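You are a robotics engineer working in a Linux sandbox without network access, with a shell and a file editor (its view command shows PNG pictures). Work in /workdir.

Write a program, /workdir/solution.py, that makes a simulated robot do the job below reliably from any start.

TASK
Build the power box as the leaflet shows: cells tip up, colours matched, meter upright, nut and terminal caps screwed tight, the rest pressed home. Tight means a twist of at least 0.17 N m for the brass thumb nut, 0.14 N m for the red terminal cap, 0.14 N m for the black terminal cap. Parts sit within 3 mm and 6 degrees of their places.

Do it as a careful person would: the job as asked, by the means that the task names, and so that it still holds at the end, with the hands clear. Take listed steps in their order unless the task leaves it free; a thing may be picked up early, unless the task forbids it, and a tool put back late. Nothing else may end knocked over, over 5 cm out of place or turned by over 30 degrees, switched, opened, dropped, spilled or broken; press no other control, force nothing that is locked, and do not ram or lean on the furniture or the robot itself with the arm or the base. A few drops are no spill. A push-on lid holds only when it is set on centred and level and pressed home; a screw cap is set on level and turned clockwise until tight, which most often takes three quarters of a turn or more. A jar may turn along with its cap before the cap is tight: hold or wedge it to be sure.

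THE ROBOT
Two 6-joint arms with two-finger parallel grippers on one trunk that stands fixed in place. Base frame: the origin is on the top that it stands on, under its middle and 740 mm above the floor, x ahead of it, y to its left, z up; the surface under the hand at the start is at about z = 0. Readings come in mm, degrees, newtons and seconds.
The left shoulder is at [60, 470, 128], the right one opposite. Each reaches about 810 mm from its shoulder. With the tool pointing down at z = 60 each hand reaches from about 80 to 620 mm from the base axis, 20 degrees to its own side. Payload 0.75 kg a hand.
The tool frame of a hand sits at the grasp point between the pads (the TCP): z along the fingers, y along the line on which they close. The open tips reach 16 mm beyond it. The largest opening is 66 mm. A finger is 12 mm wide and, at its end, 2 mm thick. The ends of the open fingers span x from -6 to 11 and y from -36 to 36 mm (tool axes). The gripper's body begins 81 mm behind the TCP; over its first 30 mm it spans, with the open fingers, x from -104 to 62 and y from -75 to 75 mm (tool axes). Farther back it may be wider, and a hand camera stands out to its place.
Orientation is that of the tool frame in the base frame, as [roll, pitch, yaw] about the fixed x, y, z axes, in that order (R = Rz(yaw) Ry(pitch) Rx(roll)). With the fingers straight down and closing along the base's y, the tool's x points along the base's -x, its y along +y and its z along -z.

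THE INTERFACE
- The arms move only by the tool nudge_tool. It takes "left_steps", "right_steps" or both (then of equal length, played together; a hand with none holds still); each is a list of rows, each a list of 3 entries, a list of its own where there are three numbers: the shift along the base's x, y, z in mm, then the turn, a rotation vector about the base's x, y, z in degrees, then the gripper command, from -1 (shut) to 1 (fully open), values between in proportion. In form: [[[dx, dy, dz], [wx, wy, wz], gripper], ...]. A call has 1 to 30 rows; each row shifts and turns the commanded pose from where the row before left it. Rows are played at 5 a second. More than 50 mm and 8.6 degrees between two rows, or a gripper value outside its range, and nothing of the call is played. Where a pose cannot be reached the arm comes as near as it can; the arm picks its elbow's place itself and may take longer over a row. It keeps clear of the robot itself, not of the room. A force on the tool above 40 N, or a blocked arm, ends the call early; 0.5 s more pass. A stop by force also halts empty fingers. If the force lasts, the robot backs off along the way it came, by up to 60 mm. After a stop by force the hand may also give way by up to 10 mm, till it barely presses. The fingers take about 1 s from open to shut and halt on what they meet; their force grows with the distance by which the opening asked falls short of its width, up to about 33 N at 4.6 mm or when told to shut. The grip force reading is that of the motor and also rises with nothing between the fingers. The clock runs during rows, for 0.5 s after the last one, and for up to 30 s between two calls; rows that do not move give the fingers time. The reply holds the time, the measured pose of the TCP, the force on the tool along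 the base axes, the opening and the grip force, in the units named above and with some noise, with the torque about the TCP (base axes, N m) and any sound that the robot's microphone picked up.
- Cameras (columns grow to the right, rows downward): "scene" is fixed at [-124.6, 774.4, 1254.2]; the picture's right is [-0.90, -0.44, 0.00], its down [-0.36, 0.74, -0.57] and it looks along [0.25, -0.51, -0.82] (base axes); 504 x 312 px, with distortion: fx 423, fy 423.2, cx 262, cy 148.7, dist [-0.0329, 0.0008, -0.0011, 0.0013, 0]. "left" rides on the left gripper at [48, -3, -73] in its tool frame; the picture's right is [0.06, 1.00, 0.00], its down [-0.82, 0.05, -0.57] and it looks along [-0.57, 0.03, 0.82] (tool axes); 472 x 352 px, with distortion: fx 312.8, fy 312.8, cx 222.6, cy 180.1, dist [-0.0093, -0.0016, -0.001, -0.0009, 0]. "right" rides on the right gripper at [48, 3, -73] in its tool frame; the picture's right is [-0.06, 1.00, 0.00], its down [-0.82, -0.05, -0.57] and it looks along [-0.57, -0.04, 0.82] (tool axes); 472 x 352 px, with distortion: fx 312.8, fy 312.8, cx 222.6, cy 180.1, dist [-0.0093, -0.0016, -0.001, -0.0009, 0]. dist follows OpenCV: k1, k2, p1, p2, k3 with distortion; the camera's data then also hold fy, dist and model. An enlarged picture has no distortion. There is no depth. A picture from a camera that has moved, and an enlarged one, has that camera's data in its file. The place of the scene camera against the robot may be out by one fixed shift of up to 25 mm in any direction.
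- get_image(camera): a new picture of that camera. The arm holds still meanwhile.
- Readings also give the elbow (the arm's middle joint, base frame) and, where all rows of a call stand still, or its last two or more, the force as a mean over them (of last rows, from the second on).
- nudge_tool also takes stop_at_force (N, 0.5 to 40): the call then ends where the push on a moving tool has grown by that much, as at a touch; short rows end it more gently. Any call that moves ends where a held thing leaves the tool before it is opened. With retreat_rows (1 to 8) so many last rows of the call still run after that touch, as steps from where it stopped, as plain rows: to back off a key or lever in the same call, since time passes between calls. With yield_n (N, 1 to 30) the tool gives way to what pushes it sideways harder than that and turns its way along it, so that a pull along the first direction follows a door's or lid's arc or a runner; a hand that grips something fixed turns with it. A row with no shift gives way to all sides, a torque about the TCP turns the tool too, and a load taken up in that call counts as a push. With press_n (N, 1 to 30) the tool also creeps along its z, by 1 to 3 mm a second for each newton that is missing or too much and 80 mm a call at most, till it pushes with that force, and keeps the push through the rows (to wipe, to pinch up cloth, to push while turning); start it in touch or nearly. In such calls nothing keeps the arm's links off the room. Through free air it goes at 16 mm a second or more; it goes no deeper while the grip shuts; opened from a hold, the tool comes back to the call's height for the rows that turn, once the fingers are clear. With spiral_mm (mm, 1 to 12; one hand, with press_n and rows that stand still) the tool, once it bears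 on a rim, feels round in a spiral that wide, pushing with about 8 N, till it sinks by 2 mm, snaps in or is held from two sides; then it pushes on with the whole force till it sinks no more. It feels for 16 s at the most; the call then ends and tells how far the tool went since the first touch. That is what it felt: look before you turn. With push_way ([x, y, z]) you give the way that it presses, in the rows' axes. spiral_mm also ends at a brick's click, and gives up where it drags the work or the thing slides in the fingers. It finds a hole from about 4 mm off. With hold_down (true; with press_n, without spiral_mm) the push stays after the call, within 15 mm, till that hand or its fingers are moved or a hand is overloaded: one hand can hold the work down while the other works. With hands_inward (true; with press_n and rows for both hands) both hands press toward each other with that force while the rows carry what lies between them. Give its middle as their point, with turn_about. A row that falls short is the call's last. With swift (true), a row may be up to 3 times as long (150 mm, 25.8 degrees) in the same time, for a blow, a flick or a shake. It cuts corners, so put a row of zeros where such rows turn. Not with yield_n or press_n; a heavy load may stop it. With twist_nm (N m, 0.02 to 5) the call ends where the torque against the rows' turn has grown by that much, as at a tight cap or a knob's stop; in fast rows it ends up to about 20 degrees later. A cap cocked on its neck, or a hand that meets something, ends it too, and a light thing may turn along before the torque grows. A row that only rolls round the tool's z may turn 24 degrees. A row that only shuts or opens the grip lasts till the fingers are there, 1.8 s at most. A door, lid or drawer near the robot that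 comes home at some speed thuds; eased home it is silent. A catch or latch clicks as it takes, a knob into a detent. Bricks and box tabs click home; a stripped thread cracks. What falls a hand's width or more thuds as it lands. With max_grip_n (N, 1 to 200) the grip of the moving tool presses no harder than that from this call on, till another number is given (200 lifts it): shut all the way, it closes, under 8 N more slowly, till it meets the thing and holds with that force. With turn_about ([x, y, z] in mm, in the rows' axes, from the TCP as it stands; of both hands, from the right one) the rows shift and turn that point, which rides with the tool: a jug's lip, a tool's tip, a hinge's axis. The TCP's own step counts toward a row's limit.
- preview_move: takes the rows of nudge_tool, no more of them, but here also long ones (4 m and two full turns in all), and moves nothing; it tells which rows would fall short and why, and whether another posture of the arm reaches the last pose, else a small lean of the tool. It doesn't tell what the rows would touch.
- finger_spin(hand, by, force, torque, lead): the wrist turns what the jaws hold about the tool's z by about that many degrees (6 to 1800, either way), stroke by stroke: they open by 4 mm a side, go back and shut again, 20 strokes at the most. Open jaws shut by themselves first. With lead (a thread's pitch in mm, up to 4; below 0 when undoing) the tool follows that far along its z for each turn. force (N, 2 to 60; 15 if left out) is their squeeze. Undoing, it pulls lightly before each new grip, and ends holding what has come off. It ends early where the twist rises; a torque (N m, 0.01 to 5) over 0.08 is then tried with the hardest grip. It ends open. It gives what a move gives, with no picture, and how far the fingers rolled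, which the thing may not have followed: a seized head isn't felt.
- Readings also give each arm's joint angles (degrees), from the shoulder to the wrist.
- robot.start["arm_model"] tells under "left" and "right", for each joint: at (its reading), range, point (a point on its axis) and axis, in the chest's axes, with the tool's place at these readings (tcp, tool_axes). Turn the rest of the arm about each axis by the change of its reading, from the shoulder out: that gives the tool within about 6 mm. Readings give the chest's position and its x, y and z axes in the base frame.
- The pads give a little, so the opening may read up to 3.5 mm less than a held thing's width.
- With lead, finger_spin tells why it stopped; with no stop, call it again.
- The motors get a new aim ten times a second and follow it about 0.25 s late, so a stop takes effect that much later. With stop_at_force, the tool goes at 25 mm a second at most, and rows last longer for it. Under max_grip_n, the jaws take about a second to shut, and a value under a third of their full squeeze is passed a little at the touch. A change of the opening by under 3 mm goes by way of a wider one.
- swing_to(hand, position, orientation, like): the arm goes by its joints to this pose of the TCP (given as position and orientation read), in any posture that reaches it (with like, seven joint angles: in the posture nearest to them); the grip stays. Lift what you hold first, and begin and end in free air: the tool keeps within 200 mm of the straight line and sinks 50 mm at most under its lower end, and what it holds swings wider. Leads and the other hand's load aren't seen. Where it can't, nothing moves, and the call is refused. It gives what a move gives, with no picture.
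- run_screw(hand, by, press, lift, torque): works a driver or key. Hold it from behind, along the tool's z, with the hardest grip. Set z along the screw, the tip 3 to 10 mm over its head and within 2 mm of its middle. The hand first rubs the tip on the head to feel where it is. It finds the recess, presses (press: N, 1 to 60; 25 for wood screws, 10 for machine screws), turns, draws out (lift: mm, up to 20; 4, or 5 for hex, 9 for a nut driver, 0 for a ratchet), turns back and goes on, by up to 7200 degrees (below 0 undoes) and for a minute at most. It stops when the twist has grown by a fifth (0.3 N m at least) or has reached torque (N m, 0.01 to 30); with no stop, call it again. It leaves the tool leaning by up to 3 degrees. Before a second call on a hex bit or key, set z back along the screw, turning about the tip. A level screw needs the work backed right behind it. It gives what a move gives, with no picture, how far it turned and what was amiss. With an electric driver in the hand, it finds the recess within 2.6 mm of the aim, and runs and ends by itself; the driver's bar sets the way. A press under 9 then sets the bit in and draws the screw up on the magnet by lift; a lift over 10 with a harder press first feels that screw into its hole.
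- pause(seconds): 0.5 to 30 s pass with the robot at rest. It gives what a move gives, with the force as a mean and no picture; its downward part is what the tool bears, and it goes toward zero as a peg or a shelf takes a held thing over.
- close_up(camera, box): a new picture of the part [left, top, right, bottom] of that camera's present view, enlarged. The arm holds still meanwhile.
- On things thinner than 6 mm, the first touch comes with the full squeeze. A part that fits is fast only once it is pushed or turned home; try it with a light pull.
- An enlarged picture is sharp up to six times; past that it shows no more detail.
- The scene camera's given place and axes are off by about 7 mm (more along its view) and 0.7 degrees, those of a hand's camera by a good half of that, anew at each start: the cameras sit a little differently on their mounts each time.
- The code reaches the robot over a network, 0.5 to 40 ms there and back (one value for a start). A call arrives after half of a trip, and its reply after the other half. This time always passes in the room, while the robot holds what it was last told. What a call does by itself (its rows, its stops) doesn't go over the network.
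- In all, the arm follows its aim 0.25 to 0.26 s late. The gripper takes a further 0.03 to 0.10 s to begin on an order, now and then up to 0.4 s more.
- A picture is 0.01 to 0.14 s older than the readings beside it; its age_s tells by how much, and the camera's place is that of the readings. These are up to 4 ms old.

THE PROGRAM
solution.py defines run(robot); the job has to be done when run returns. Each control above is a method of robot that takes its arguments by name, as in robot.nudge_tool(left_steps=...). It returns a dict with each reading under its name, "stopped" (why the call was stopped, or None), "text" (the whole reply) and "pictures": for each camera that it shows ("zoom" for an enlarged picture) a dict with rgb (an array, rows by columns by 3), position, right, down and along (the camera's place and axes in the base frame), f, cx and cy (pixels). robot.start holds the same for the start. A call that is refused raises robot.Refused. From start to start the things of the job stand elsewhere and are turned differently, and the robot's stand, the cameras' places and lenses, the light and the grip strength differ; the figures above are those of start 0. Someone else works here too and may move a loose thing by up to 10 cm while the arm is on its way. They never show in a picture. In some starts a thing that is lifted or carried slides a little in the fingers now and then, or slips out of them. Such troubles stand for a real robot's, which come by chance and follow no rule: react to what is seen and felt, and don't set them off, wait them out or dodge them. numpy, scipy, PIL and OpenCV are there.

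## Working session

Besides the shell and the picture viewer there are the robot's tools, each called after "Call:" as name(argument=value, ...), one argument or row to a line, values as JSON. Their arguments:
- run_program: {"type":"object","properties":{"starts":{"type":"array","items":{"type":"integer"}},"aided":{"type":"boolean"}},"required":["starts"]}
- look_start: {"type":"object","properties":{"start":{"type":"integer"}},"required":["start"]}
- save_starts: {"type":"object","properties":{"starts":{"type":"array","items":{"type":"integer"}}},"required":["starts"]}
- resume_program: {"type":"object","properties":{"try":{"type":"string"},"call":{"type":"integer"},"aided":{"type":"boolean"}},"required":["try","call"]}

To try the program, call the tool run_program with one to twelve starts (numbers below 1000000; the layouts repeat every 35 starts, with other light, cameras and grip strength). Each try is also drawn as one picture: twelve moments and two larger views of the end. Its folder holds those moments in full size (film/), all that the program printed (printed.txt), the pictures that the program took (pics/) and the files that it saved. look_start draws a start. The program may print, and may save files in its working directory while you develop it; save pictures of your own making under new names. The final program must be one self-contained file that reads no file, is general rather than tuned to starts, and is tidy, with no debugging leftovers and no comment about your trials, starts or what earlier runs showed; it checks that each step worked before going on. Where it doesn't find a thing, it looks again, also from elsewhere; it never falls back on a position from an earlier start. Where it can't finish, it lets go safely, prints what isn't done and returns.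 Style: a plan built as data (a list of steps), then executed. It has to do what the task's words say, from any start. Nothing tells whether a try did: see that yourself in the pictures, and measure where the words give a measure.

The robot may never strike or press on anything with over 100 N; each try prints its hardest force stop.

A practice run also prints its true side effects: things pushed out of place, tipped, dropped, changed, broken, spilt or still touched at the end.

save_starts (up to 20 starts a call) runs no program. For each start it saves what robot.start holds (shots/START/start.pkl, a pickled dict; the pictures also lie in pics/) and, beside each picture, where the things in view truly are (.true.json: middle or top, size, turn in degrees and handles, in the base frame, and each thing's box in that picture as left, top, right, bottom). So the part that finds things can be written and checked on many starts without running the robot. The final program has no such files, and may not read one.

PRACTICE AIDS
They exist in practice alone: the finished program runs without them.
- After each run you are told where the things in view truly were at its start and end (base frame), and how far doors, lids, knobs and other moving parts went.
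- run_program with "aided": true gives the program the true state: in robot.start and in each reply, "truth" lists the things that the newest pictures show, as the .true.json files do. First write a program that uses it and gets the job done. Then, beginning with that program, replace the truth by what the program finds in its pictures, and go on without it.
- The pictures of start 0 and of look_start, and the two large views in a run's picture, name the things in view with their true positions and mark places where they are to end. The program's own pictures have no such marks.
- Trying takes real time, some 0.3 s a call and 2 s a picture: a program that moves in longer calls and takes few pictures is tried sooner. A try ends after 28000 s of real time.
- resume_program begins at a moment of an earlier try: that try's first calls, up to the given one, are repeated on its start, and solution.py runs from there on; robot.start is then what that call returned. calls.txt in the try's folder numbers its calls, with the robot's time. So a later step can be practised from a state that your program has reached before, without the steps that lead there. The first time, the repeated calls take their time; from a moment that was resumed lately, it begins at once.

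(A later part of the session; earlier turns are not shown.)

```bash
cd /workdir && cat src/head.py src/a_geom.py src/b_shape.py src/c_parts.py src/c_jaws.py
```

```text
import copy
import functools
import itertools
import math
from collections import namedtuple

import cv2
import numpy as np
from scipy.optimize import least_squares
from scipy.spatial import cKDTree
from scipy.spatial.transform import Rotation

# ---------------------------------------------------------------- geometry (mm, degrees)

EX, EY, EZ = np.eye(3)


def rx(a):
    c, s = math.cos(math.radians(a)), math.sin(math.radians(a))
    return np.array([[1, 0, 0], [0, c, -s], [0, s, c]])


def ry(a):
    c, s = math.cos(math.radians(a)), math.sin(math.radians(a))
    return np.array([[c, 0, s], [0, 1, 0], [-s, 0, c]])


def rz(a):
    c, s = math.cos(math.radians(a)), math.sin(math.radians(a))
    return np.array([[c, -s, 0], [s, c, 0], [0, 0, 1]])


def rot(vector):
    return cv2.Rodrigues(np.radians(np.asarray(vector, float)))[0]


def rotvec(R):
    return Rotation.from_matrix(R[:3, :3]).as_rotvec(degrees=True)


def pose(R=None, p=(0, 0, 0)):
    T = np.eye(4)
    if R is not None:
        T[:3, :3] = R
    T[:3, 3] = p
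    return T


def nudge(change):
    """The pose given by a shift and a rotation vector."""
    return pose(rot(change[3:]), change[:3])


def shift(x=0.0, y=0.0, z=0.0):
    return pose(p=(x, y, z))


def inv(T):
    return pose(T[:3, :3].T, -T[:3, :3].T @ T[:3, 3])


def apply(T, points):
    return np.asarray(points, float) @ T[:3, :3].T + T[:3, 3]


def norm(v):
    return np.sqrt(np.sum(np.square(v), axis=-1))


def unit(v):
    v = np.asarray(v, float)
    return v / (norm(v)[..., None] + 1e-12)


def wrap(a, period=360.0):
    return (a + period / 2) % period - period / 2


def heading(v):
    return math.degrees(math.atan2(v[1], v[0]))


def angle(a, b):
    return math.degrees(math.acos(np.clip(unit(a) @ unit(b), -1, 1)))


def swing(a, b):
    """The smallest rotation that takes direction a to direction b."""
    return rot(unit(np.cross(a, b)) * angle(a, b))


def about(R, point):
    """The motion that turns everything by R about a point."""
    return pose(R, point - R @ point)


def blend(A, B, t):
    return pose(rot(t * rotvec(B[:3, :3] @ A[:3, :3].T)) @ A[:3, :3], (1 - t) * A[:3, 3] + t * B[:3, 3])


def gap(A, B):
    """Shift and turn that lead from pose A to pose B."""
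    return B[:3, 3] - A[:3, 3], rotvec(B[:3, :3] @ A[:3, :3].T)


# ---------------------------------------------------------------- arm kinematics

HANDS = ("left", "right")
SENSE = {"left": np.array([-1, 1, 1, -1, 1, -1]), "right": np.ones(6)}
SHOULDER = {"left": np.array([60.0, 470.0, 127.8]), "right": np.array([60.0, -470.0, 127.8])}
UPPER_ARM, ELBOW_BEND, FOREARM, HAND_LENGTH = 305.7, 11.27, 300.0, 199.4
JOINT_LOW = np.array([-135, -45, 32, -150, 14, -168.0])
JOINT_HIGH = np.array([135, 64, 166, 150, 121, 168.0])
DOWN = ry(180)


def links(hand, q):
    """Elbow, wrist and tool pose at the given joint angles."""
    R = rz(q[0])
    elbow = SHOULDER[hand] + R @ ry(q[1] + ELBOW_BEND)[:, 2] * UPPER_ARM
    R = R @ ry(q[1] + q[2])
    wrist = elbow + R[:, 2] * FOREARM
    R = R @ rz(q[3]) @ ry(q[4]) @ rz(q[5])
    return elbow, wrist, pose(R, wrist + R[:, 2] * HAND_LENGTH)


def fk(hand, q):
    return links(hand, q)[2]


def ik(hand, T):
    """Joint angles for one tool pose or an array of them; out of reach, the elbow comes out straight."""
    w = T[..., :3, 3] - HAND_LENGTH * T[..., :3, 2] - SHOULDER[hand]
    reach = norm(w)
    inner = np.arccos(np.clip((UPPER_ARM ** 2 + reach ** 2 - FOREARM ** 2) / (2 * UPPER_ARM * reach), -1, 1))
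    bend = np.arccos(np.clip((reach ** 2 - UPPER_ARM ** 2 - FOREARM ** 2) / (2 * UPPER_ARM * FOREARM), -1, 1))
    waist, upper = np.arctan2(w[..., 1], w[..., 0]), np.arccos(w[..., 2] / reach) - inner
    c, s, cf, sf = (f(a)[..., None] for a in (waist, upper + bend) for f in (np.cos, np.sin))
    out, y = c * T[..., 0, :3] + s * T[..., 1, :3], c * T[..., 1, :3] - s * T[..., 0, :3]
    x, z = cf * out - sf * T[..., 2, :3], sf * out + cf * T[..., 2, :3]
    wrist = np.arctan2(y[..., 2], x[..., 2]), np.arccos(np.clip(z[..., 2], -1, 1)), np.arctan2(z[..., 1], -z[..., 0])
    return np.degrees(np.stack([waist, upper, bend, *wrist], -1)) + [0, -ELBOW_BEND, ELBOW_BEND, 0, 0, 0]


def leeway(q):
    """Degrees that are left to the nearest end of a joint's working range."""
    return np.minimum(q - JOINT_LOW, JOINT_HIGH - q).min(-1)


# ---------------------------------------------------------------- shapes made of upright prisms

Prism = namedtuple("Prism", "round x y a b z0 z1 colour bevel holes")


def box(x, y, length, width, z0=0, z1=0, colour=None, bevel=0.0, holes=()):
    return Prism(False, x, y, length / 2, width / 2, z0, z1, colour, bevel, holes)


def disc(x, y, diameter, z0=0, z1=0, colour=None, bevel=0.0, holes=()):
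    return Prism(True, x, y, diameter / 2, diameter / 2, z0, z1, colour, bevel, holes)


class Shape:
    """A solid that can be hit by rays, measured against points and asked for its edges."""

    def __init__(self, *prisms):
        self.prisms = prisms
        self.owners = [i for i, p in enumerate(prisms) for _ in p.holes]
        outlines = list(prisms) + [h for p in prisms for h in p.holes]
        self.round = np.array([p.round for p in outlines])
        self.plan = np.array([(p.x, p.y, p.a, p.b) for p in outlines], float)
        self.heights = np.array([(p.z0, p.z1) for p in prisms], float)
        self.colours = np.array([p.colour or (np.nan,) * 3 for p in prisms], float)
        self.low = np.min([(p.x - p.a, p.y - p.b, p.z0) for p in prisms], axis=0)
        self.high = np.max([(p.x + p.a, p.y + p.b, p.z1) for p in prisms], axis=0)
        self.middle, self.radius = (self.low + self.high) / 2, norm(self.high - self.low) / 2
        self.corners = np.array(list(itertools.product(*zip(self.low, self.high))))
        self.samples = {}

    def cast(self, eye, rays):
        """For each ray the depth of its first hit, the prism hit, and whether on a flat end."""
        rays = np.where(np.abs(rays) < 1e-9, 1e-9, rays).T
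        enter = np.empty((len(self.plan), rays.shape[1]))
        leave = np.empty_like(enter)
        x, y, a, b = (self.plan[~self.round] - [eye[0], eye[1], 0, 0]).T[:, :, None]
        tx, ty, wx, wy = x / rays[0], y / rays[1], a / np.abs(rays[0]), b / np.abs(rays[1])
        enter[~self.round], leave[~self.round] = np.maximum(tx - wx, ty - wy), np.minimum(tx + wx, ty + wy)
        x, y, a, b = (self.plan[self.round] - [eye[0], eye[1], 0, 0]).T[:, :, None]
        flat = rays[0] ** 2 + rays[1] ** 2
        t = (x * rays[0] + y * rays[1]) / flat
        w = t * t - (x * x + y * y - a * a) / flat
        w = np.where(w > 0, np.sqrt(np.abs(w)), -1.0)
        enter[self.round], leave[self.round] = t - w, t + w
        n = len(self.prisms)
        tz = (self.heights.mean(1) - eye[2])[:, None] / rays[2]
        wz = np.diff(self.heights) / 2 / np.abs(rays[2])
        near, far = np.maximum(enter[:n], tz - wz), np.minimum(leave[:n], tz + wz)
        for hole, i in enumerate(self.owners, n):
            near[i] = np.where((enter[hole] <= near[i]) & (near[i] < leave[hole]), leave[hole], near[i])
        near[(near > far) | (near < 0)] = np.inf
        hit, each = near.argmin(0), np.arange(rays.shape[1])
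        return near[hit, each], hit, near[hit, each] == (tz - wz)[hit, each]

    def distance(self, points):
        """Distance of each point from the solid, holes ignored; below 0 inside."""
        n = len(self.prisms)
        x, y, a, b = self.plan[:n].T[:, :, None]
        dx, dy = np.abs(points[:, 0] - x), np.abs(points[:, 1] - y)
        square = np.hypot(np.maximum(dx - a, 0), np.maximum(dy - b, 0)) + np.minimum(np.maximum(dx - a, dy - b), 0)
        side = np.where(self.round[:n, None], np.hypot(dx, dy) - a, square)
        up = np.abs(points[:, 2] - self.heights.mean(1)[:, None]) - np.diff(self.heights) / 2
        return (np.hypot(np.maximum(side, 0), np.maximum(up, 0)) + np.minimum(np.maximum(side, up), 0)).min(0)

    def cloud(self):
        """Points on the tops and walls, close enough together to keep a finger out."""
        points = []
        for p in (p for p in self.prisms if p.z1 - p.z0 > 0.5):
            step = 5.0 if max(p.a, p.b) < 45 else 9.0
            xs, ys = (np.linspace(-half, half, int(2 * half / step) + 2) for half in (p.a, p.b))
            top = np.array(list(itertools.product(xs, ys)))
            rim = top[(np.abs(top) > [p.a - 0.01, p.b - 0.01]).any(1)]
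            if p.round:
                rim = np.array([rz(a)[:2, 0] for a in np.linspace(0, 360, int(p.a) + 5, endpoint=False)]) * p.a
                top = np.vstack([rim, top[norm(top) < p.a - 2]])
            layers = [(top, p.z1)] + [(rim, z) for z in np.arange(p.z1 - 2 * step, p.z0 - 0.1, -2 * step)]
            points += [np.column_stack([flat + [p.x, p.y], np.full(len(flat), z)]) for flat, z in layers]
        return np.concatenate(points)

    def creases(self, spacing):
        """Points on all rims and corners: place, direction, the two face normals and the bevel."""
        if spacing not in self.samples:
            rows = []

            def line(start, way, length, n1, n2, bevel):
                count = max(2, int(length / spacing + 0.37))
                rows.extend([*(start + way * length * (i + 1) / (count + 1)), *way, *n1, *n2, bevel]
                            for i in range(count))

            for p in self.prisms:
                ends = [(p.z1, EZ)] + ([(p.z0, -EZ)] if p.z1 - p.z0 > 1.5 else [])
                for o, out in [(p, 1)] + [(h, -1) for h in p.holes]:
                    c = np.array([o.x, o.y, 0.0])
                    if o.round:
                        count = max(10, int(2 * math.pi * o.a / spacing + 0.37))
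                        for (z, up), i in itertools.product(ends, range(count)):
                            n, t, _ = rz(360 * i / count).T
                            rows.append([*(c + n * o.a + EZ * z), *t, *(n * out), *up, o.bevel])
                        continue
                    for n, t, a, b in ((EX, EY, o.a, o.b), (EY, -EX, o.b, o.a), (-EX, -EY, o.a, o.b), (-EY, EX, o.b, o.a)):
                        for z, up in ends:
                            line(c + n * a - t * b + EZ * z, t, 2 * b, n * out, up, o.bevel)
                        if p.z1 - p.z0 > 4:
                            line(c + n * a + t * b + EZ * p.z0, EZ, p.z1 - p.z0, n * out, t * out, o.bevel)
            self.samples[spacing] = np.array(rows)
        return self.samples[spacing]

    def edges(self, eye, spacing):
        """Edge points as seen from the eye: place just outside, place on the bevel, direction."""
        rows = self.creases(spacing)
        sharp, way, n1, n2, bevel = rows[:, :3], rows[:, 3:6], rows[:, 6:9], rows[:, 9:12], rows[:, 12:]
        front1, front2 = np.sum((eye - sharp) * n1, 1) > 0, np.sum((eye - sharp) * n2, 1) > 0
        out = unit(np.cross(way, eye - sharp))
        out *= np.sign(np.sum(out * (n1 + n2), 1))[:, None]
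        out = np.where((front1 & front2)[:, None], unit(n1 + n2), out)
        seen = front1 | front2
        found = [((sharp + 0.02 * (n1 + n2))[seen], (sharp + bevel * (out - n1 - n2))[seen], way[seen])]
        for p in self.prisms:
            away = math.hypot(eye[0] - p.x, eye[1] - p.y)
            if p.round and p.z1 - p.z0 > 3 and away > p.a * 1.05:
                count = max(2, int((p.z1 - p.z0) / spacing + 0.37))
                axis = np.array([p.x, p.y, 0]) + np.linspace(p.z0, p.z1, count + 2)[1:-1, None] * EZ
                for side in (1, -1):
                    turn = heading(eye - axis[0]) + side * math.degrees(math.acos(p.a / away))
                    out = rz(turn)[:, 0]
                    found.append((axis + out * (p.a + 0.02), axis + out * p.a, np.tile(EZ, (count, 1))))
        return [np.concatenate(column) for column in zip(*found)]


# ---------------------------------------------------------------- the kit (origin of each part: middle of its underside)

WOOD, CARD, WHITE, GREY, BLACK = (165, 122, 75), (175, 165, 125), (215, 208, 190), (140, 138, 130), (35, 35, 35)
RED, BLUE, YELLOW, GREEN = (175, 35, 28), (35, 85, 165), (200, 160, 25), (35, 130, 70)
ORANGE, BROWN, BRASS, OLIVE, SMOKE = (210, 100, 30), (120, 60, 25), (130, 95, 15), (68, 80, 40), (105, 95, 70)

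CELL_PLACES = [(x, y) for x in (-51, -77, -25) for y in (27, -27)]
FUSE_PLACES = {"red": (6, RED), "blue": (27, BLUE), "yellow": (48, YELLOW)}

BASE = Shape(
    box(0, 0, 210, 122, 0, 12, BLACK, 1.5), box(0, 0, 192, 102, 12, 20, GREY, 1.5),
    *[disc(x, y, 25.3, 20, 37.5, BLACK, 0, [disc(x, y, 19.2)]) for x, y in CELL_PLACES],
    *[disc(x, 0, 6, 20, top, None, 1) for x, top in ((-81, 97), (-51, 106), (-21, 97))],
    *[box(x, -27, 12, 33, 20, 32, colour, 0, [box(x, -27, 4, 25)]) for x, colour in FUSE_PLACES.values()],
    *[box(x, 26, 25, 25, 20, 32, BLACK, 0, [box(x, 26, 17, 17)]) for x in (11, 44)],
    box(80, 0, 13, 59, 20, 32, BLACK, 0, [box(80, 0, 5, 51)]))
HOOD = Shape(
    box(0, 0, 200, 110, 0, 100, SMOKE, 0, [box(0, 0, 194, 104)]),
    box(0, 0, 200, 110, 100, 104, OLIVE, 0, [disc(74, y, 29.3) for y in (-28, 28)]),
    disc(36, 0, 6, 104, 116, None, 0.8), disc(-70, -30, 22, 104, 107, RED, 0.3), disc(-70, 30, 22, 104, 107, BLACK, 0.3),
    *[disc(-70, y, 6, 107, 119, BRASS, 1) for y in (-30, 30)],
    box(0, 0, 12, 80, 123, 136, BLACK, 2), *[box(0, y, 10, 10, 104, 123, BLACK, 1) for y in (-35, 35)])
CELL = Shape(disc(0, 0, 18, 0, 54, GREEN), disc(0, 0, 18, 54, 63, WHITE), disc(0, 0, 18, 63, 64, GREEN, 0.8),
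             disc(0, 0, 8.6, 64, 65, None))
PLATE = Shape(box(0, 0, 80, 60, 0, 8, ORANGE, 0.3, [disc(x, 0, 7.4) for x in (-30, 0, 30)]),
              *[box(0, y, 68.5, 8.2, 8, 8.1, BROWN) for y in (-22, 22)])
NUT = Shape(disc(0, 0, 25, 5, 15, BRASS, 0, [disc(0, 0, 7.2)]), disc(0, 0, 14, 0, 5, BRASS, 0, [disc(0, 0, 7.2)]))
RELAY = Shape(box(0, 0, 25, 25, 11, 36, BLACK, 2), box(0, 0, 16, 16, 0, 11, BLACK, 0.5),
              box(0, 0, 16.8, 16.8, 36, 36.1, WHITE, 0, [box(0, 0, 14.2, 14.2)]))
CHARGER = Shape(box(0, 0, 16, 66, 12, 55, GREY, 1), box(0, 0, 4, 50, 0, 12, (25, 75, 35), 0.3))
KNOB = Shape(disc(0, 0, 22, 0, 18, ORANGE, 1.5))


def fuse_shape(colour):
    return Shape(box(0, 0, 9, 29, 12, 33, colour, 1), box(0, 0, 3, 24, 0, 12, None))


def gauge_shape(colour):
    return Shape(disc(0, 0, 36, 15, 26, colour, 1), disc(0, 0, 28, 0, 15, BLACK, 0.5))


def cap_shape(colour):
    return Shape(disc(0, 0, 24.5, 0, 17, colour, 1.5))


# ---------------------------------------------------------------- the gripper, in its tool frame

WIDEST, TIP = 66.0, 16.0


class Jaws:
    """The two fingers at some opening, as their own camera sees them."""

    middle, radius = np.zeros(3), 50.0

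    def __init__(self, opening):
        pad = opening / 2 - 0.1
        self.front, self.back, self.outer = np.array([[8.5, pad, TIP], [-1.5, pad, TIP], [8.5, pad + 1.6, TIP]])
        self.outer_way, self.back_way = np.array([0.189, 0.472, -1]), np.array([-0.363, 0.101, -1])

    def rims(self):
        """Points on the fingers' outline, its direction there and the step of tone across it."""
        points, ways = [], []
        for a, b, count in ((self.outer + 30 * self.outer_way, self.outer, 30), (self.outer, self.front, 2),
                            (self.front, self.back, 14), (self.back, self.back + 45 * self.back_way, 30)):
            line, way = np.linspace(a, b, count + 2)[1:-1], np.tile(unit(b - a), (count, 1))
            points += [line, line * [1, -1, 1]]
            ways += [way, way * [-1, 1, -1]]
        points = np.concatenate(points)
        return points, np.concatenate(ways), np.tile([1.0, 0.2, 0.3], (len(points), 1))

    def hulls(self):
        """The corners of each finger."""
        corners = np.array([(x, y, TIP - depth) for depth in (0, 62)
                            for x, y in itertools.product(*zip((self.outer + depth * self.outer_way)[:2],
                                                               (self.back + depth * self.back_way)[:2]))])
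        return corners, corners * [1, -1, 1]


def gripper_distance(points, opening):
    """Roughly how far points of the tool frame are from the gripper; below 0 inside."""
    def most(*values):
        return functools.reduce(np.maximum, values)

    x, y, back = points[..., 0], np.abs(points[..., 1]), TIP - points[..., 2]
    out = y - opening / 2
    finger = most(-back, back - 90, x - 9 - 0.19 * back, np.minimum(-6 - x, -2 - 0.37 * back - x) * 0.95,
                  np.abs(x) - 25, -out, (out - 2.2 - 0.48 * back) * 0.9, out - 29)
    rail = most(84 - back, back - 130, np.abs(x) - 22, y - 78)
    bracket = most(95 - back, back - 165, -106 - x, x, y - 30)
    camera = most(86 - back, back - 125, -x, x - 64, y - 25)
    wrist = most(97 - back, back - 255, np.abs(x) - 42, y - 48)
    return -most(-finger, -rail, -bracket, -camera, -wrist)


BODY_CORNERS = np.array([(x, y * side, z) for side in (-1, 1) for x, y, z in (
    (-106, 30, -79), (-106, 30, -149), (64, 25, -70), (64, 25, -109), (22, 78, -68), (-22, 78, -68),
    (42, 48, -239), (-42, 48, -239))], float)
TIP_CORNERS = np.array([(-6, 0, TIP), (8.5, 0, TIP)])
```

```bash
cd /workdir && cat src/d_vision.py src/e_arm.py
```

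```text
# ---------------------------------------------------------------- pictures and model fitting

PIXEL_ORIGIN = 0.5
TONE_AXES = np.array([[1 / 3, 1 / 3, 1 / 3], [1.0, -1.0, 0.0], [0.45, 0.45, -0.9]], np.float32)


def tone(rgb):
    """Log brightness and two colour differences, the latter nearly free of shadows."""
    return np.log(np.asarray(rgb, np.float32) + 12) @ TONE_AXES.T


class View:
    """One picture without distortion, its camera's pose, and a mask of what the fingers hide."""

    def __init__(self, picture, camera=None):
        self.rgb, self.f = np.ascontiguousarray(picture["rgb"]), picture["f"]
        self.centre = np.array([picture["cx"], picture["cy"]]) - PIXEL_ORIGIN
        self.size = np.array(self.rgb.shape[1::-1])
        u, _, v = np.linalg.svd(np.column_stack([picture[k] for k in ("right", "down", "along")]))
        self.read = pose(u @ v, picture["position"])
        self.camera = self.read if camera is None else camera
        self.hidden = np.zeros(self.rgb.shape[:2], np.uint8)
        self.smooth = cv2.GaussianBlur(self.rgb.astype(np.float32), (0, 0), 0.8)
        self.tones = {}

    def tone(self, blur):
        if blur not in self.tones:
            self.tones[blur] = tone(cv2.GaussianBlur(self.rgb.astype(np.float32), (0, 0), blur))
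        return self.tones[blur]

    def placed(self, camera, masked=True):
        """The same picture with its camera's pose given in another frame."""
        other = copy.copy(self)
        other.camera, other.hidden = camera, self.hidden * masked
        return other

    def project(self, points):
        local = apply(inv(self.camera), points)
        return local[..., :2] / np.maximum(local[..., 2:], 1.0) * self.f + self.centre

    def rays(self, pixels):
        flat = (np.asarray(pixels, float) - self.centre) / self.f
        return np.concatenate([flat, np.ones_like(flat[..., :1])], -1) @ self.camera[:3, :3].T

    def on_level(self, pixels, z):
        """Where the pixels' rays meet the level plane at height z."""
        rays, eye = self.rays(pixels), self.camera[:3, 3]
        return eye + rays * ((z - eye[2]) / np.minimum(rays[..., 2:], -1e-3))

    def shows(self, pixels, border=3):
        u, v = np.clip(np.round(pixels), 0, self.size - 1).astype(int).T
        return np.all((pixels > border) & (pixels < self.size - 1 - border), axis=-1) & (self.hidden[v, u] == 0)

    def scale(self, point):
        """Pixels for each mm at a point."""
        return self.f / max(apply(inv(self.camera), point)[2], 20.0)


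def sample(image, pixels):
    return cv2.remap(image, pixels.astype(np.float32), None, cv2.INTER_LINEAR, borderMode=cv2.BORDER_REPLICATE)


def render(bodies, eye, rays):
    """Depth, shaded colour and body number along each ray; bodies are (shape, pose) pairs."""
    depth, colour, owner = np.full(len(rays), np.inf), np.full((len(rays), 3), np.nan), np.full(len(rays), -1)
    ways = unit(rays)
    for number, (shape, T) in enumerate(bodies):
        middle = apply(T, shape.middle) - eye
        some = np.flatnonzero(middle @ middle - (ways @ middle) ** 2 < shape.radius ** 2)
        if len(some):
            t, prism, flat = shape.cast(apply(inv(T), eye), rays[some] @ T[:3, :3])
            first = t < depth[some]
            light = np.where(flat[first], 0.65 + 0.35 * abs(T[2, 2]), 0.9 - 0.25 * abs(T[2, 2]))
            some = some[first]
            depth[some], colour[some], owner[some] = t[first], shape.colours[prism[first]] * light[:, None], number
    return depth, colour, owner


def outline_of(view, shape, T, others=(), ground=WOOD, pitch=7.0):
    """The edges of a body that the view should show, about pitch pixels apart."""
    if shape is Jaws:
        return Outline(view, *Jaws(view.opening).rims(), T)
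    eye, bodies = view.camera[:3, 3], [(shape, T), *others]
    spacing = 1.5 ** round(math.log(max(pitch / view.scale(apply(T, shape.middle)), 0.7), 1.5))
    outside, points, ways = shape.edges(apply(inv(T), eye), spacing)
    rays = apply(T, outside) - eye
    across = np.cross(unit(rays), ways @ T[:3, :3].T)
    keep = view.shows(view.project(rays + eye)) & (norm(across) > 0.2)
    keep[keep] = (1 - render(bodies, eye, rays[keep])[0]) * norm(rays[keep]) < 0.3
    points, ways, rays, across = points[keep], ways[keep], rays[keep], unit(across[keep])
    far = norm(rays)
    aside = across * np.maximum(0.1, 0.6 * far / view.f)[:, None]
    depth, colour, _ = render(bodies, eye, np.concatenate([rays - aside, rays + aside]))
    if ground is not None:
        colour[np.isinf(depth)] = ground
    step = np.diff(tone(colour).reshape(2, len(rays), 3), axis=0)[0]
    keep = ~((norm(step) < 0.05) & ((depth.reshape(2, len(rays)).max(0) - 1) * far < 1 + 6 * norm(aside)))
    return Outline(view, points[keep], ways[keep], step[keep], T)


class Outline:
    """Edge points of one body in one view, with the change of tone that is expected across each."""

    def __init__(self, view, points, ways, step, T):
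        keep = view.shows(view.project(apply(T, points)))
        self.view, self.points, self.ways, step = view, points[keep], ways[keep], step[keep]
        self.signed, coloured = norm(step) > 0.2, norm(step[:, 1:]) > 0.35
        self.stress = np.where(coloured[:, None], [0.5, 1, 1], 1).astype(np.float32)[:, None]
        self.step = np.where(self.signed[:, None], unit(step * self.stress[:, 0]), 0.0).astype(np.float32)
        self.weight = np.where(self.signed, np.where(coloured, 1.5, 1.0), np.where(np.isnan(step[:, 0]), 1.0, 0.3))

    def pixels(self, T):
        """Pixel and unit normal of each point."""
        at = self.view.project(apply(T, self.points))
        along = unit(self.view.project(apply(T, self.points + 0.1 * self.ways)) - at)
        return at, np.column_stack([-along[:, 1], along[:, 0]])

    def strength(self, slope, blur):
        """How well slopes of tone (points by places by 3) look like these edges, as a step of tone."""
        slope = slope * self.stress
        size = norm(slope) + 1e-6
        along = np.maximum(np.sum(slope * self.step[:, None], -1), 0)
        return np.where(self.signed[:, None], along * np.minimum(1.5 * along / size, 1), size) * 2.5 * math.hypot(blur, 1.2)

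    def seek(self, T, reach):
        """Up to three edges near each point: their offsets along its normal and their worth from 0 to 1."""
        at, normal = self.pixels(T)
        offsets = np.arange(-reach - 2, reach + 3.0)
        grid = at[:, None] + normal[:, None] * offsets[:, None]
        side = normal[:, None, ::-1] * [1.6, -1.6]
        smooth = self.view.smooth
        rgb = (sample(smooth, grid) + sample(smooth, grid + side) + sample(smooth, grid - side)) / 3
        level = cv2.blur(rgb, (9, 1), borderType=cv2.BORDER_REPLICATE) + 12
        change = (rgb[:, 2:] - rgb[:, :-2]) / 2
        strength = self.strength(change / level[:, 1:-1] @ TONE_AXES.T, 0.8)
        steep = norm(change @ TONE_AXES.T)
        left, mid, right = steep[:, :-2], steep[:, 1:-1], steep[:, 2:]
        worth = np.where((mid >= left) & (mid > right), strength[:, 1:-1] ** 2, 0)
        worth = worth / (worth + 0.22 ** 2)
        place = offsets[2:-2] + 0.5 * (right - left) / np.maximum(2 * mid - left - right, 1e-6)
        best = np.argsort(-worth, axis=1)[:, :3]
        return at, normal, np.take_along_axis(place, best, 1), np.take_along_axis(worth, best, 1)

    def slide(self, T, reach):
        """The shift in the picture, up to reach pixels, under which the edges fit best, and how well."""
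        at, normal = self.pixels(T)
        stride = max(1.5, reach / 14)
        blur = 1.2 if stride < 2.5 else 2.5
        steps = np.arange(-reach, reach + 0.1, stride)
        shifts = np.stack(np.meshgrid(steps, steps), -1).reshape(-1, 2)
        grid, image = at[:, None] + shifts, self.view.tone(blur)
        slope = (sample(image, grid + normal[:, None]) - sample(image, grid - normal[:, None])) / 2
        worth = self.strength(slope, blur) ** 2
        score = self.weight @ (worth / (worth + 0.4 ** 2)) / self.weight.sum()
        best = np.argmax(score * (1 - 0.1 * (norm(shifts) / reach) ** 2))
        return shifts[best], score[best]


Fit = namedtuple("Fit", "T score count information")


def spread(shifts, turns, axes=np.eye(3)):
    """Information on a pose whose shifts and turns along the given axes are known that well."""
    frame = np.kron(np.eye(2), axes[:3, :3])
    return frame @ np.diag(np.concatenate([np.ones(3) * shifts, np.ones(3) * turns]) ** -2.0) @ frame.T


def moved(T, pivot, change):
    """The pose after a shift and a turn (six numbers) about a point of its body."""
    return shift(*change[:3]) @ about(rot(change[3:]), apply(T, pivot)) @ T


def change_between(A, B, pivot):
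    return np.concatenate([apply(B, pivot) - apply(A, pivot), gap(A, B)[1]])


def edge_slopes(view, points, normals, pivot):
    """Pixels that each edge point moves along its normal for each mm and degree that its body moves."""
    R = view.camera[:3, :3]
    local = (points - view.camera[:3, 3]) @ R
    depth = local[:, 2:]
    push = np.column_stack([normals, -np.sum(normals * local[:, :2], 1) / depth[:, 0]]) * (view.f / depth) @ R.T
    return np.column_stack([push, np.radians(np.cross(points - pivot, push))])


def fit(views, shape, guess, prior, others=(), reaches=(10, 5, 3), ground=WOOD, start=None, pitch=7.0):
    """The pose near a guess at which the shape's edges lie on edges of the pictures."""
    T, score, count, seen = (guess if start is None else start), 0.0, 0, np.zeros((6, 6))
    for reach in reaches:
        outlines = [o for o in (outline_of(v, shape, T, others, ground, pitch) for v in views) if len(o.points) > 5]
        if not outlines:
            return Fit(T, 0.0, 0, np.zeros((6, 6)))
        sought = [o.seek(T, reach) for o in outlines]
        weights = np.concatenate([o.weight for o in outlines])
        worth = np.concatenate([s[3] for s in sought])
        count = len(weights)
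        for width in np.maximum(reach * np.array([0.6, 0.45, 0.3, 0.2]), 0.8):
            misses = np.concatenate([place - np.sum((o.view.project(apply(T, o.points)) - at) * normal, 1)[:, None]
                                     for o, (at, normal, place, _) in zip(outlines, sought)])
            J = np.concatenate([edge_slopes(o.view, apply(T, o.points), s[1], apply(T, shape.middle))
                                for o, s in zip(outlines, sought)])
            share = worth * np.exp(-0.5 * np.minimum((misses / width) ** 2, 60))
            share *= (weights / (share.sum(1) + 0.25))[:, None] / (width ** 2 * max(1.0, count / 150))
            seen = J.T @ (J * share.sum(1)[:, None])
            pull = J.T @ np.sum(share * misses, 1) + prior @ change_between(T, guess, shape.middle)
            T = moved(T, shape.middle, np.linalg.solve(seen + prior, pull))
        score = weights @ np.max(worth * np.exp(-0.5 * np.minimum((misses / 1.3) ** 2, 60)), 1) / weights.sum()
    return Fit(T, score, count, seen)


def slid(view, shape, T, reach, others=(), ground=WOOD):
    """The pose moved across the view, by up to reach mm, to where its edges fit best, and how well."""
    middle = apply(T, shape.middle)
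    scale = view.scale(middle)
    outline = outline_of(view, shape, T, others, ground, max(8.0, shape.radius * scale / 10))
    if len(outline.points) < 8:
        return T, 0.0
    pixels, score = outline.slide(T, max(3.0, reach * scale))
    return shift(*(view.camera[:3, :2] @ pixels / scale)) @ T, score


# ---------------------------------------------------------------- one arm with its gripper and camera

ROW_SHIFT, ROW_TURN = 46.0, 8.2
LAG = np.array([0.1, 0.58, 0.28, 0.18, 0.22, 0.15])      # a moving joint stops this short of its aim
STICK = np.array([0.3, 0.72, 0.52, 0.4, 0.5, 0.43])      # a joint at rest needs its aim this far away
SCATTER = np.array([0.1, 0.12, 0.14, 0.12, 0.15, 0.17])  # and lands this far from where it should
STIFFNESS = np.array([43, 265, 227, 78, 37, 10.4])       # N m for each radian that a joint is off its aim


class Failed(Exception):
    """A step did not work this time."""


class Arm:
    """Poses are true ones: errors holds what corrects the joint readings, the tool and the camera's mount."""

    def __init__(self, robot, hand):
        self.robot, self.hand, self.side = robot, hand, 1 if hand == "left" else -1
        self.errors, self.grip = np.zeros(18), WIDEST
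        self.held, self.hold, self.parked, self.heard = None, None, False, []
        self.note(robot.start)
        self.aim, self.axis = self.q.copy(), self.order(self.q)[:3, 2]
        self.lens = View(robot.start["pictures"][hand])
        self.given_mount = inv(fk(hand, self.q)) @ self.lens.read

    def note(self, reply):
        reading = {key[len(self.hand) + 1:]: value for key, value in reply.items() if key.startswith(self.hand + "_")}
        self.reply, self.opening, self.force = reply, reading["opening"], np.array(reading["force"])
        self.q = np.delete(reading["joint angles"], 2) * SENSE[self.hand]
        self.refine(pose(Rotation.from_euler("xyz", reading["orientation"], degrees=True).as_matrix(), reading["position"]))

    def refine(self, read_tool):
        q = ik(self.hand, read_tool)
        if np.abs(q - self.q).max() < 6:
            self.q = q

    def tool_at(self, q, errors=None):
        errors = self.errors if errors is None else errors
        return fk(self.hand, q + errors[:6]) @ nudge(errors[6:12])

    def mount(self, errors=None):
        return nudge((self.errors if errors is None else errors)[12:]) @ self.given_mount

    def joints_for(self, T):
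        return ik(self.hand, T @ inv(nudge(self.errors[6:12]))) - self.errors[:6]

    @property
    def tool(self):
        return self.tool_at(self.q)

    @property
    def load(self):
        """Shape and pose in the tool frame of what the hand holds."""
        return self.held and (self.held.shape, self.hold)

    @property
    def command(self):
        return float(np.clip(self.grip / WIDEST * 2 - 1, -1, 1))

    def sag(self, q):
        """How far the arm's weight turns each joint from what it is told."""
        elbow, wrist, tool = links(self.hand, q)
        elbow, wrist, hand = (np.array([elbow, wrist, wrist + 80 * tool[:3, 2]]) - SHOULDER[self.hand]) @ rz(q[0])[:, 0]
        return np.array([0, (4 * hand + 3 * elbow + wrist) / 2550, (hand - elbow) / 800, 0, (hand - wrist) / 800, 0])

    def order(self, aim):
        """The pose to ask for so that the joints aim at these angles."""
        return fk(self.hand, aim - self.sag(aim))

    def call(self, control, **arguments):
        self.note(getattr(self.robot, control)(**arguments))
        self.heard += [line[7:] for line in self.reply["text"].splitlines() if line.startswith("heard: ")]
        if self.reply["stopped"]:
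            self.aim, self.axis = self.q + self.sag(self.q), fk(self.hand, self.q)[:3, 2]
        TRACE(self, control, arguments)  #DBG

    def send(self, aims=(), rest=0, **limits):
        """Plays joint aims as rows and tells whether they all ran."""
        rows, command = [], self.command
        for aim in aims:
            step, turn = gap(self.order(self.aim), self.order(aim))
            count = int(max(norm(step) / 49.5, norm(turn) / 8.5)) + 1
            rows += [[(step / count).tolist(), (turn / count).tolist(), command]] * count
            self.aim, self.axis = np.array(aim), rot(turn) @ self.axis
        rows += [[[0, 0, 0], [0, 0, 0], command]] * rest
        for first in range(0, len(rows), 30):
            self.call("nudge_tool", **{self.hand + "_steps": rows[first:first + 30]}, **limits)
            if self.reply["stopped"]:
                return False
        return True

    def anchor(self, before):
        """After a move in free air, the joints' friction tells where their aims must lie."""
        went = self.q - before
        self.aim = np.where(np.abs(went) > 0.2, self.q + LAG * np.sign(went), np.clip(self.aim, self.q - STICK, self.q + STICK))
        self.axis = unit(6 * self.axis + self.order(self.aim)[:3, 2])

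    def timetable(self, stations, pace=1.0):
        """One joint aim for each row on the way through the stations, easing off and in."""
        dense = np.vstack([self.q] + [np.linspace(a, b, int(np.abs(b - a).max() / 3) + 2)[1:]
                                      for a, b in zip([self.q, *stations], stations)])
        tools = [fk(self.hand, q) for q in dense]
        rows = np.cumsum([0] + [max(norm(step) / ROW_SHIFT, norm(turn) / ROW_TURN, 1e-6) / pace
                                for step, turn in map(gap, tools, tools[1:])])
        count = int(rows[-1] + 2.05) if rows[-1] > 0.4 else 1
        speeds = np.minimum.reduce([np.ones(count), 0.6 + np.arange(count), 0.35 + 0.65 * np.arange(count)[::-1]])
        marks = np.cumsum(speeds) / speeds.sum() * rows[-1]
        return np.column_stack([np.interp(marks, rows, column) for column in dense.T])

    def follow(self, stations, pace=1.0, rest=0):
        """Goes through joint positions in free air."""
        aims = self.timetable(stations, pace)
        before = aims[-3].copy() if len(aims) > 2 else self.q
        aims += LAG * np.clip(np.diff(aims, axis=0, prepend=[self.q]) / 0.15, -1, 1)
        if not self.send(aims, rest):
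            raise Failed(f"the {self.hand} arm was stopped: {self.reply['stopped']}")
        self.anchor(before)

    def line(self, T, start=None):
        """Joint positions along the straight way to a tool pose."""
        start = self.tool if start is None else start
        count = int(norm(T[:3, 3] - start[:3, 3]) / 15) + 1
        return [self.joints_for(blend(start, T, (i + 1) / count)) for i in range(count)]

    def miss(self, q, T, point):
        """Shift and turn from the tool at q to the pose T, for a point of the tool; and their slopes by joint."""
        here = self.tool_at(q)
        slopes = [change_between(here, self.tool_at(q + 0.01 * way), point) * 100 for way in np.eye(6)]
        return change_between(here, T, point), np.column_stack(slopes)

    def settle(self, T, across=0.8, up=1.5, turn=1.2, point=(0, 0, 0), sinking=False, tries=6):
        """Servos onto a pose, each time with the joints that promise most. Sinking leaves height to the shoulder."""
        allowed = np.array([across, across, up, turn, turn, turn])
        joints = (0, 2, 3, 4, 5) if sinking else range(6)
        for _ in range(tries):
            miss, slopes = self.miss(self.q, T, point)
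            if sinking:
                along = slopes[:, 1] / slopes[2, 1]
                miss, slopes = miss - along * miss[2], slopes - np.outer(along * [1, 1, 0, 1, 1, 1], slopes[2])
            LOG("   settle", miss)  #DBG
            miss, slopes = miss / allowed, slopes / allowed[:, None]
            if norm(miss[:2]) < 1 and np.abs(miss).max() < 1:
                return True
            choices = []
            for some in (list(c) for count in range(1, 7) for c in itertools.combinations(joints, count)):
                step = np.zeros(6)
                step[some] = np.linalg.lstsq(slopes[:, some], miss, rcond=None)[0]
                step = np.sign(step) * np.clip(np.abs(step), STICK - LAG, 6)
                choices.append((norm(miss - slopes @ step) ** 2 + np.sum((slopes * SCATTER)[:, some] ** 2), step))
            step, before = min(choices, key=lambda choice: choice[0])[1], self.q
            ahead = np.maximum(np.abs(step) + LAG, (self.aim - before) * np.sign(step) + 0.1)
            if not self.send([before + np.sign(step) * ahead]):
                return False
            self.anchor(before)
        return False

    def strain(self, q, force, point):
        """How far the aims must lie beyond q for a point of the tool to exert a force."""
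        slopes = self.miss(q, np.eye(4), point)[1][:3]
        strain = np.degrees(np.degrees(force @ slopes) / 1000 / STIFFNESS)
        return strain + np.clip(strain, -LAG, LAG)

    def push(self, force, point, T=None, rows=2):
        """Presses down with a point of the tool, where it is or on the way to a pose."""
        q = self.q if T is None else self.joints_for(T)
        return self.send(np.linspace(self.aim, q + self.strain(q, -EZ * force, point), rows + 1)[1:])

    def roll(self, degrees, pace=23.0, **limits):
        """Turns the last joint alone, clockwise as the hand looks, and tells whether it got all the way."""
        count = int(abs(degrees) / pace) + 1
        self.aim = self.aim + np.eye(6)[5] * degrees
        row = [[0, 0, 0], (self.axis * degrees / count).tolist(), self.command]
        self.call("nudge_tool", **{self.hand + "_steps": [row] * count}, **limits)
        return not self.reply["stopped"]

    def open(self, width):
        self.grip = width
        self.send(rest=1)

    def look(self, point=None, span=None):
        """A picture of the whole view, or of span mm around a point."""
        size = self.lens.size
        half, centre = size / 2, size / 2
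        if point is not None:
            self.lens.camera = self.tool @ self.mount()
            half = half * np.clip(span * self.lens.scale(point) / size[1], 1 / 6, 1)
            centre = np.clip(self.lens.project(point), half, size - half)
        frame = np.round(np.concatenate([centre - half, centre + half])).astype(int).tolist()
        view = View(self.robot.close_up(camera=self.hand, box=frame)["pictures"]["zoom"])
        self.refine(view.read @ inv(self.given_mount))
        view.q, view.opening = self.q, self.opening
        KEEP(self, view)  #DBG
        return self.adopt(view)

    def adopt(self, view):
        """Gives one of this arm's pictures its true camera pose and its finger mask."""
        view.camera, view.hidden = self.mount(), np.zeros_like(view.hidden)
        for hull in Jaws(view.opening).hulls():
            outline = cv2.convexHull(np.round(view.project(hull)).astype(np.int32))
            cv2.fillConvexPoly(view.hidden, outline, 1)
            cv2.polylines(view.hidden, [outline], True, 1, int(5 + view.f / 150))
        view.camera = self.tool_at(view.q) @ self.mount()
        return view

    def gaze(self, point, distance, azimuth, slant, roll=0.0):
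        """Joint angles at which the camera looks at a point, slant degrees from straight down."""
        R = rz(azimuth) @ ry(35 - slant) @ DOWN
        way = R @ self.given_mount[:3, 2]
        R = rot(way * roll) @ R
        return self.joints_for(pose(R, point - way * distance - R @ self.given_mount[:3, 3]))
```

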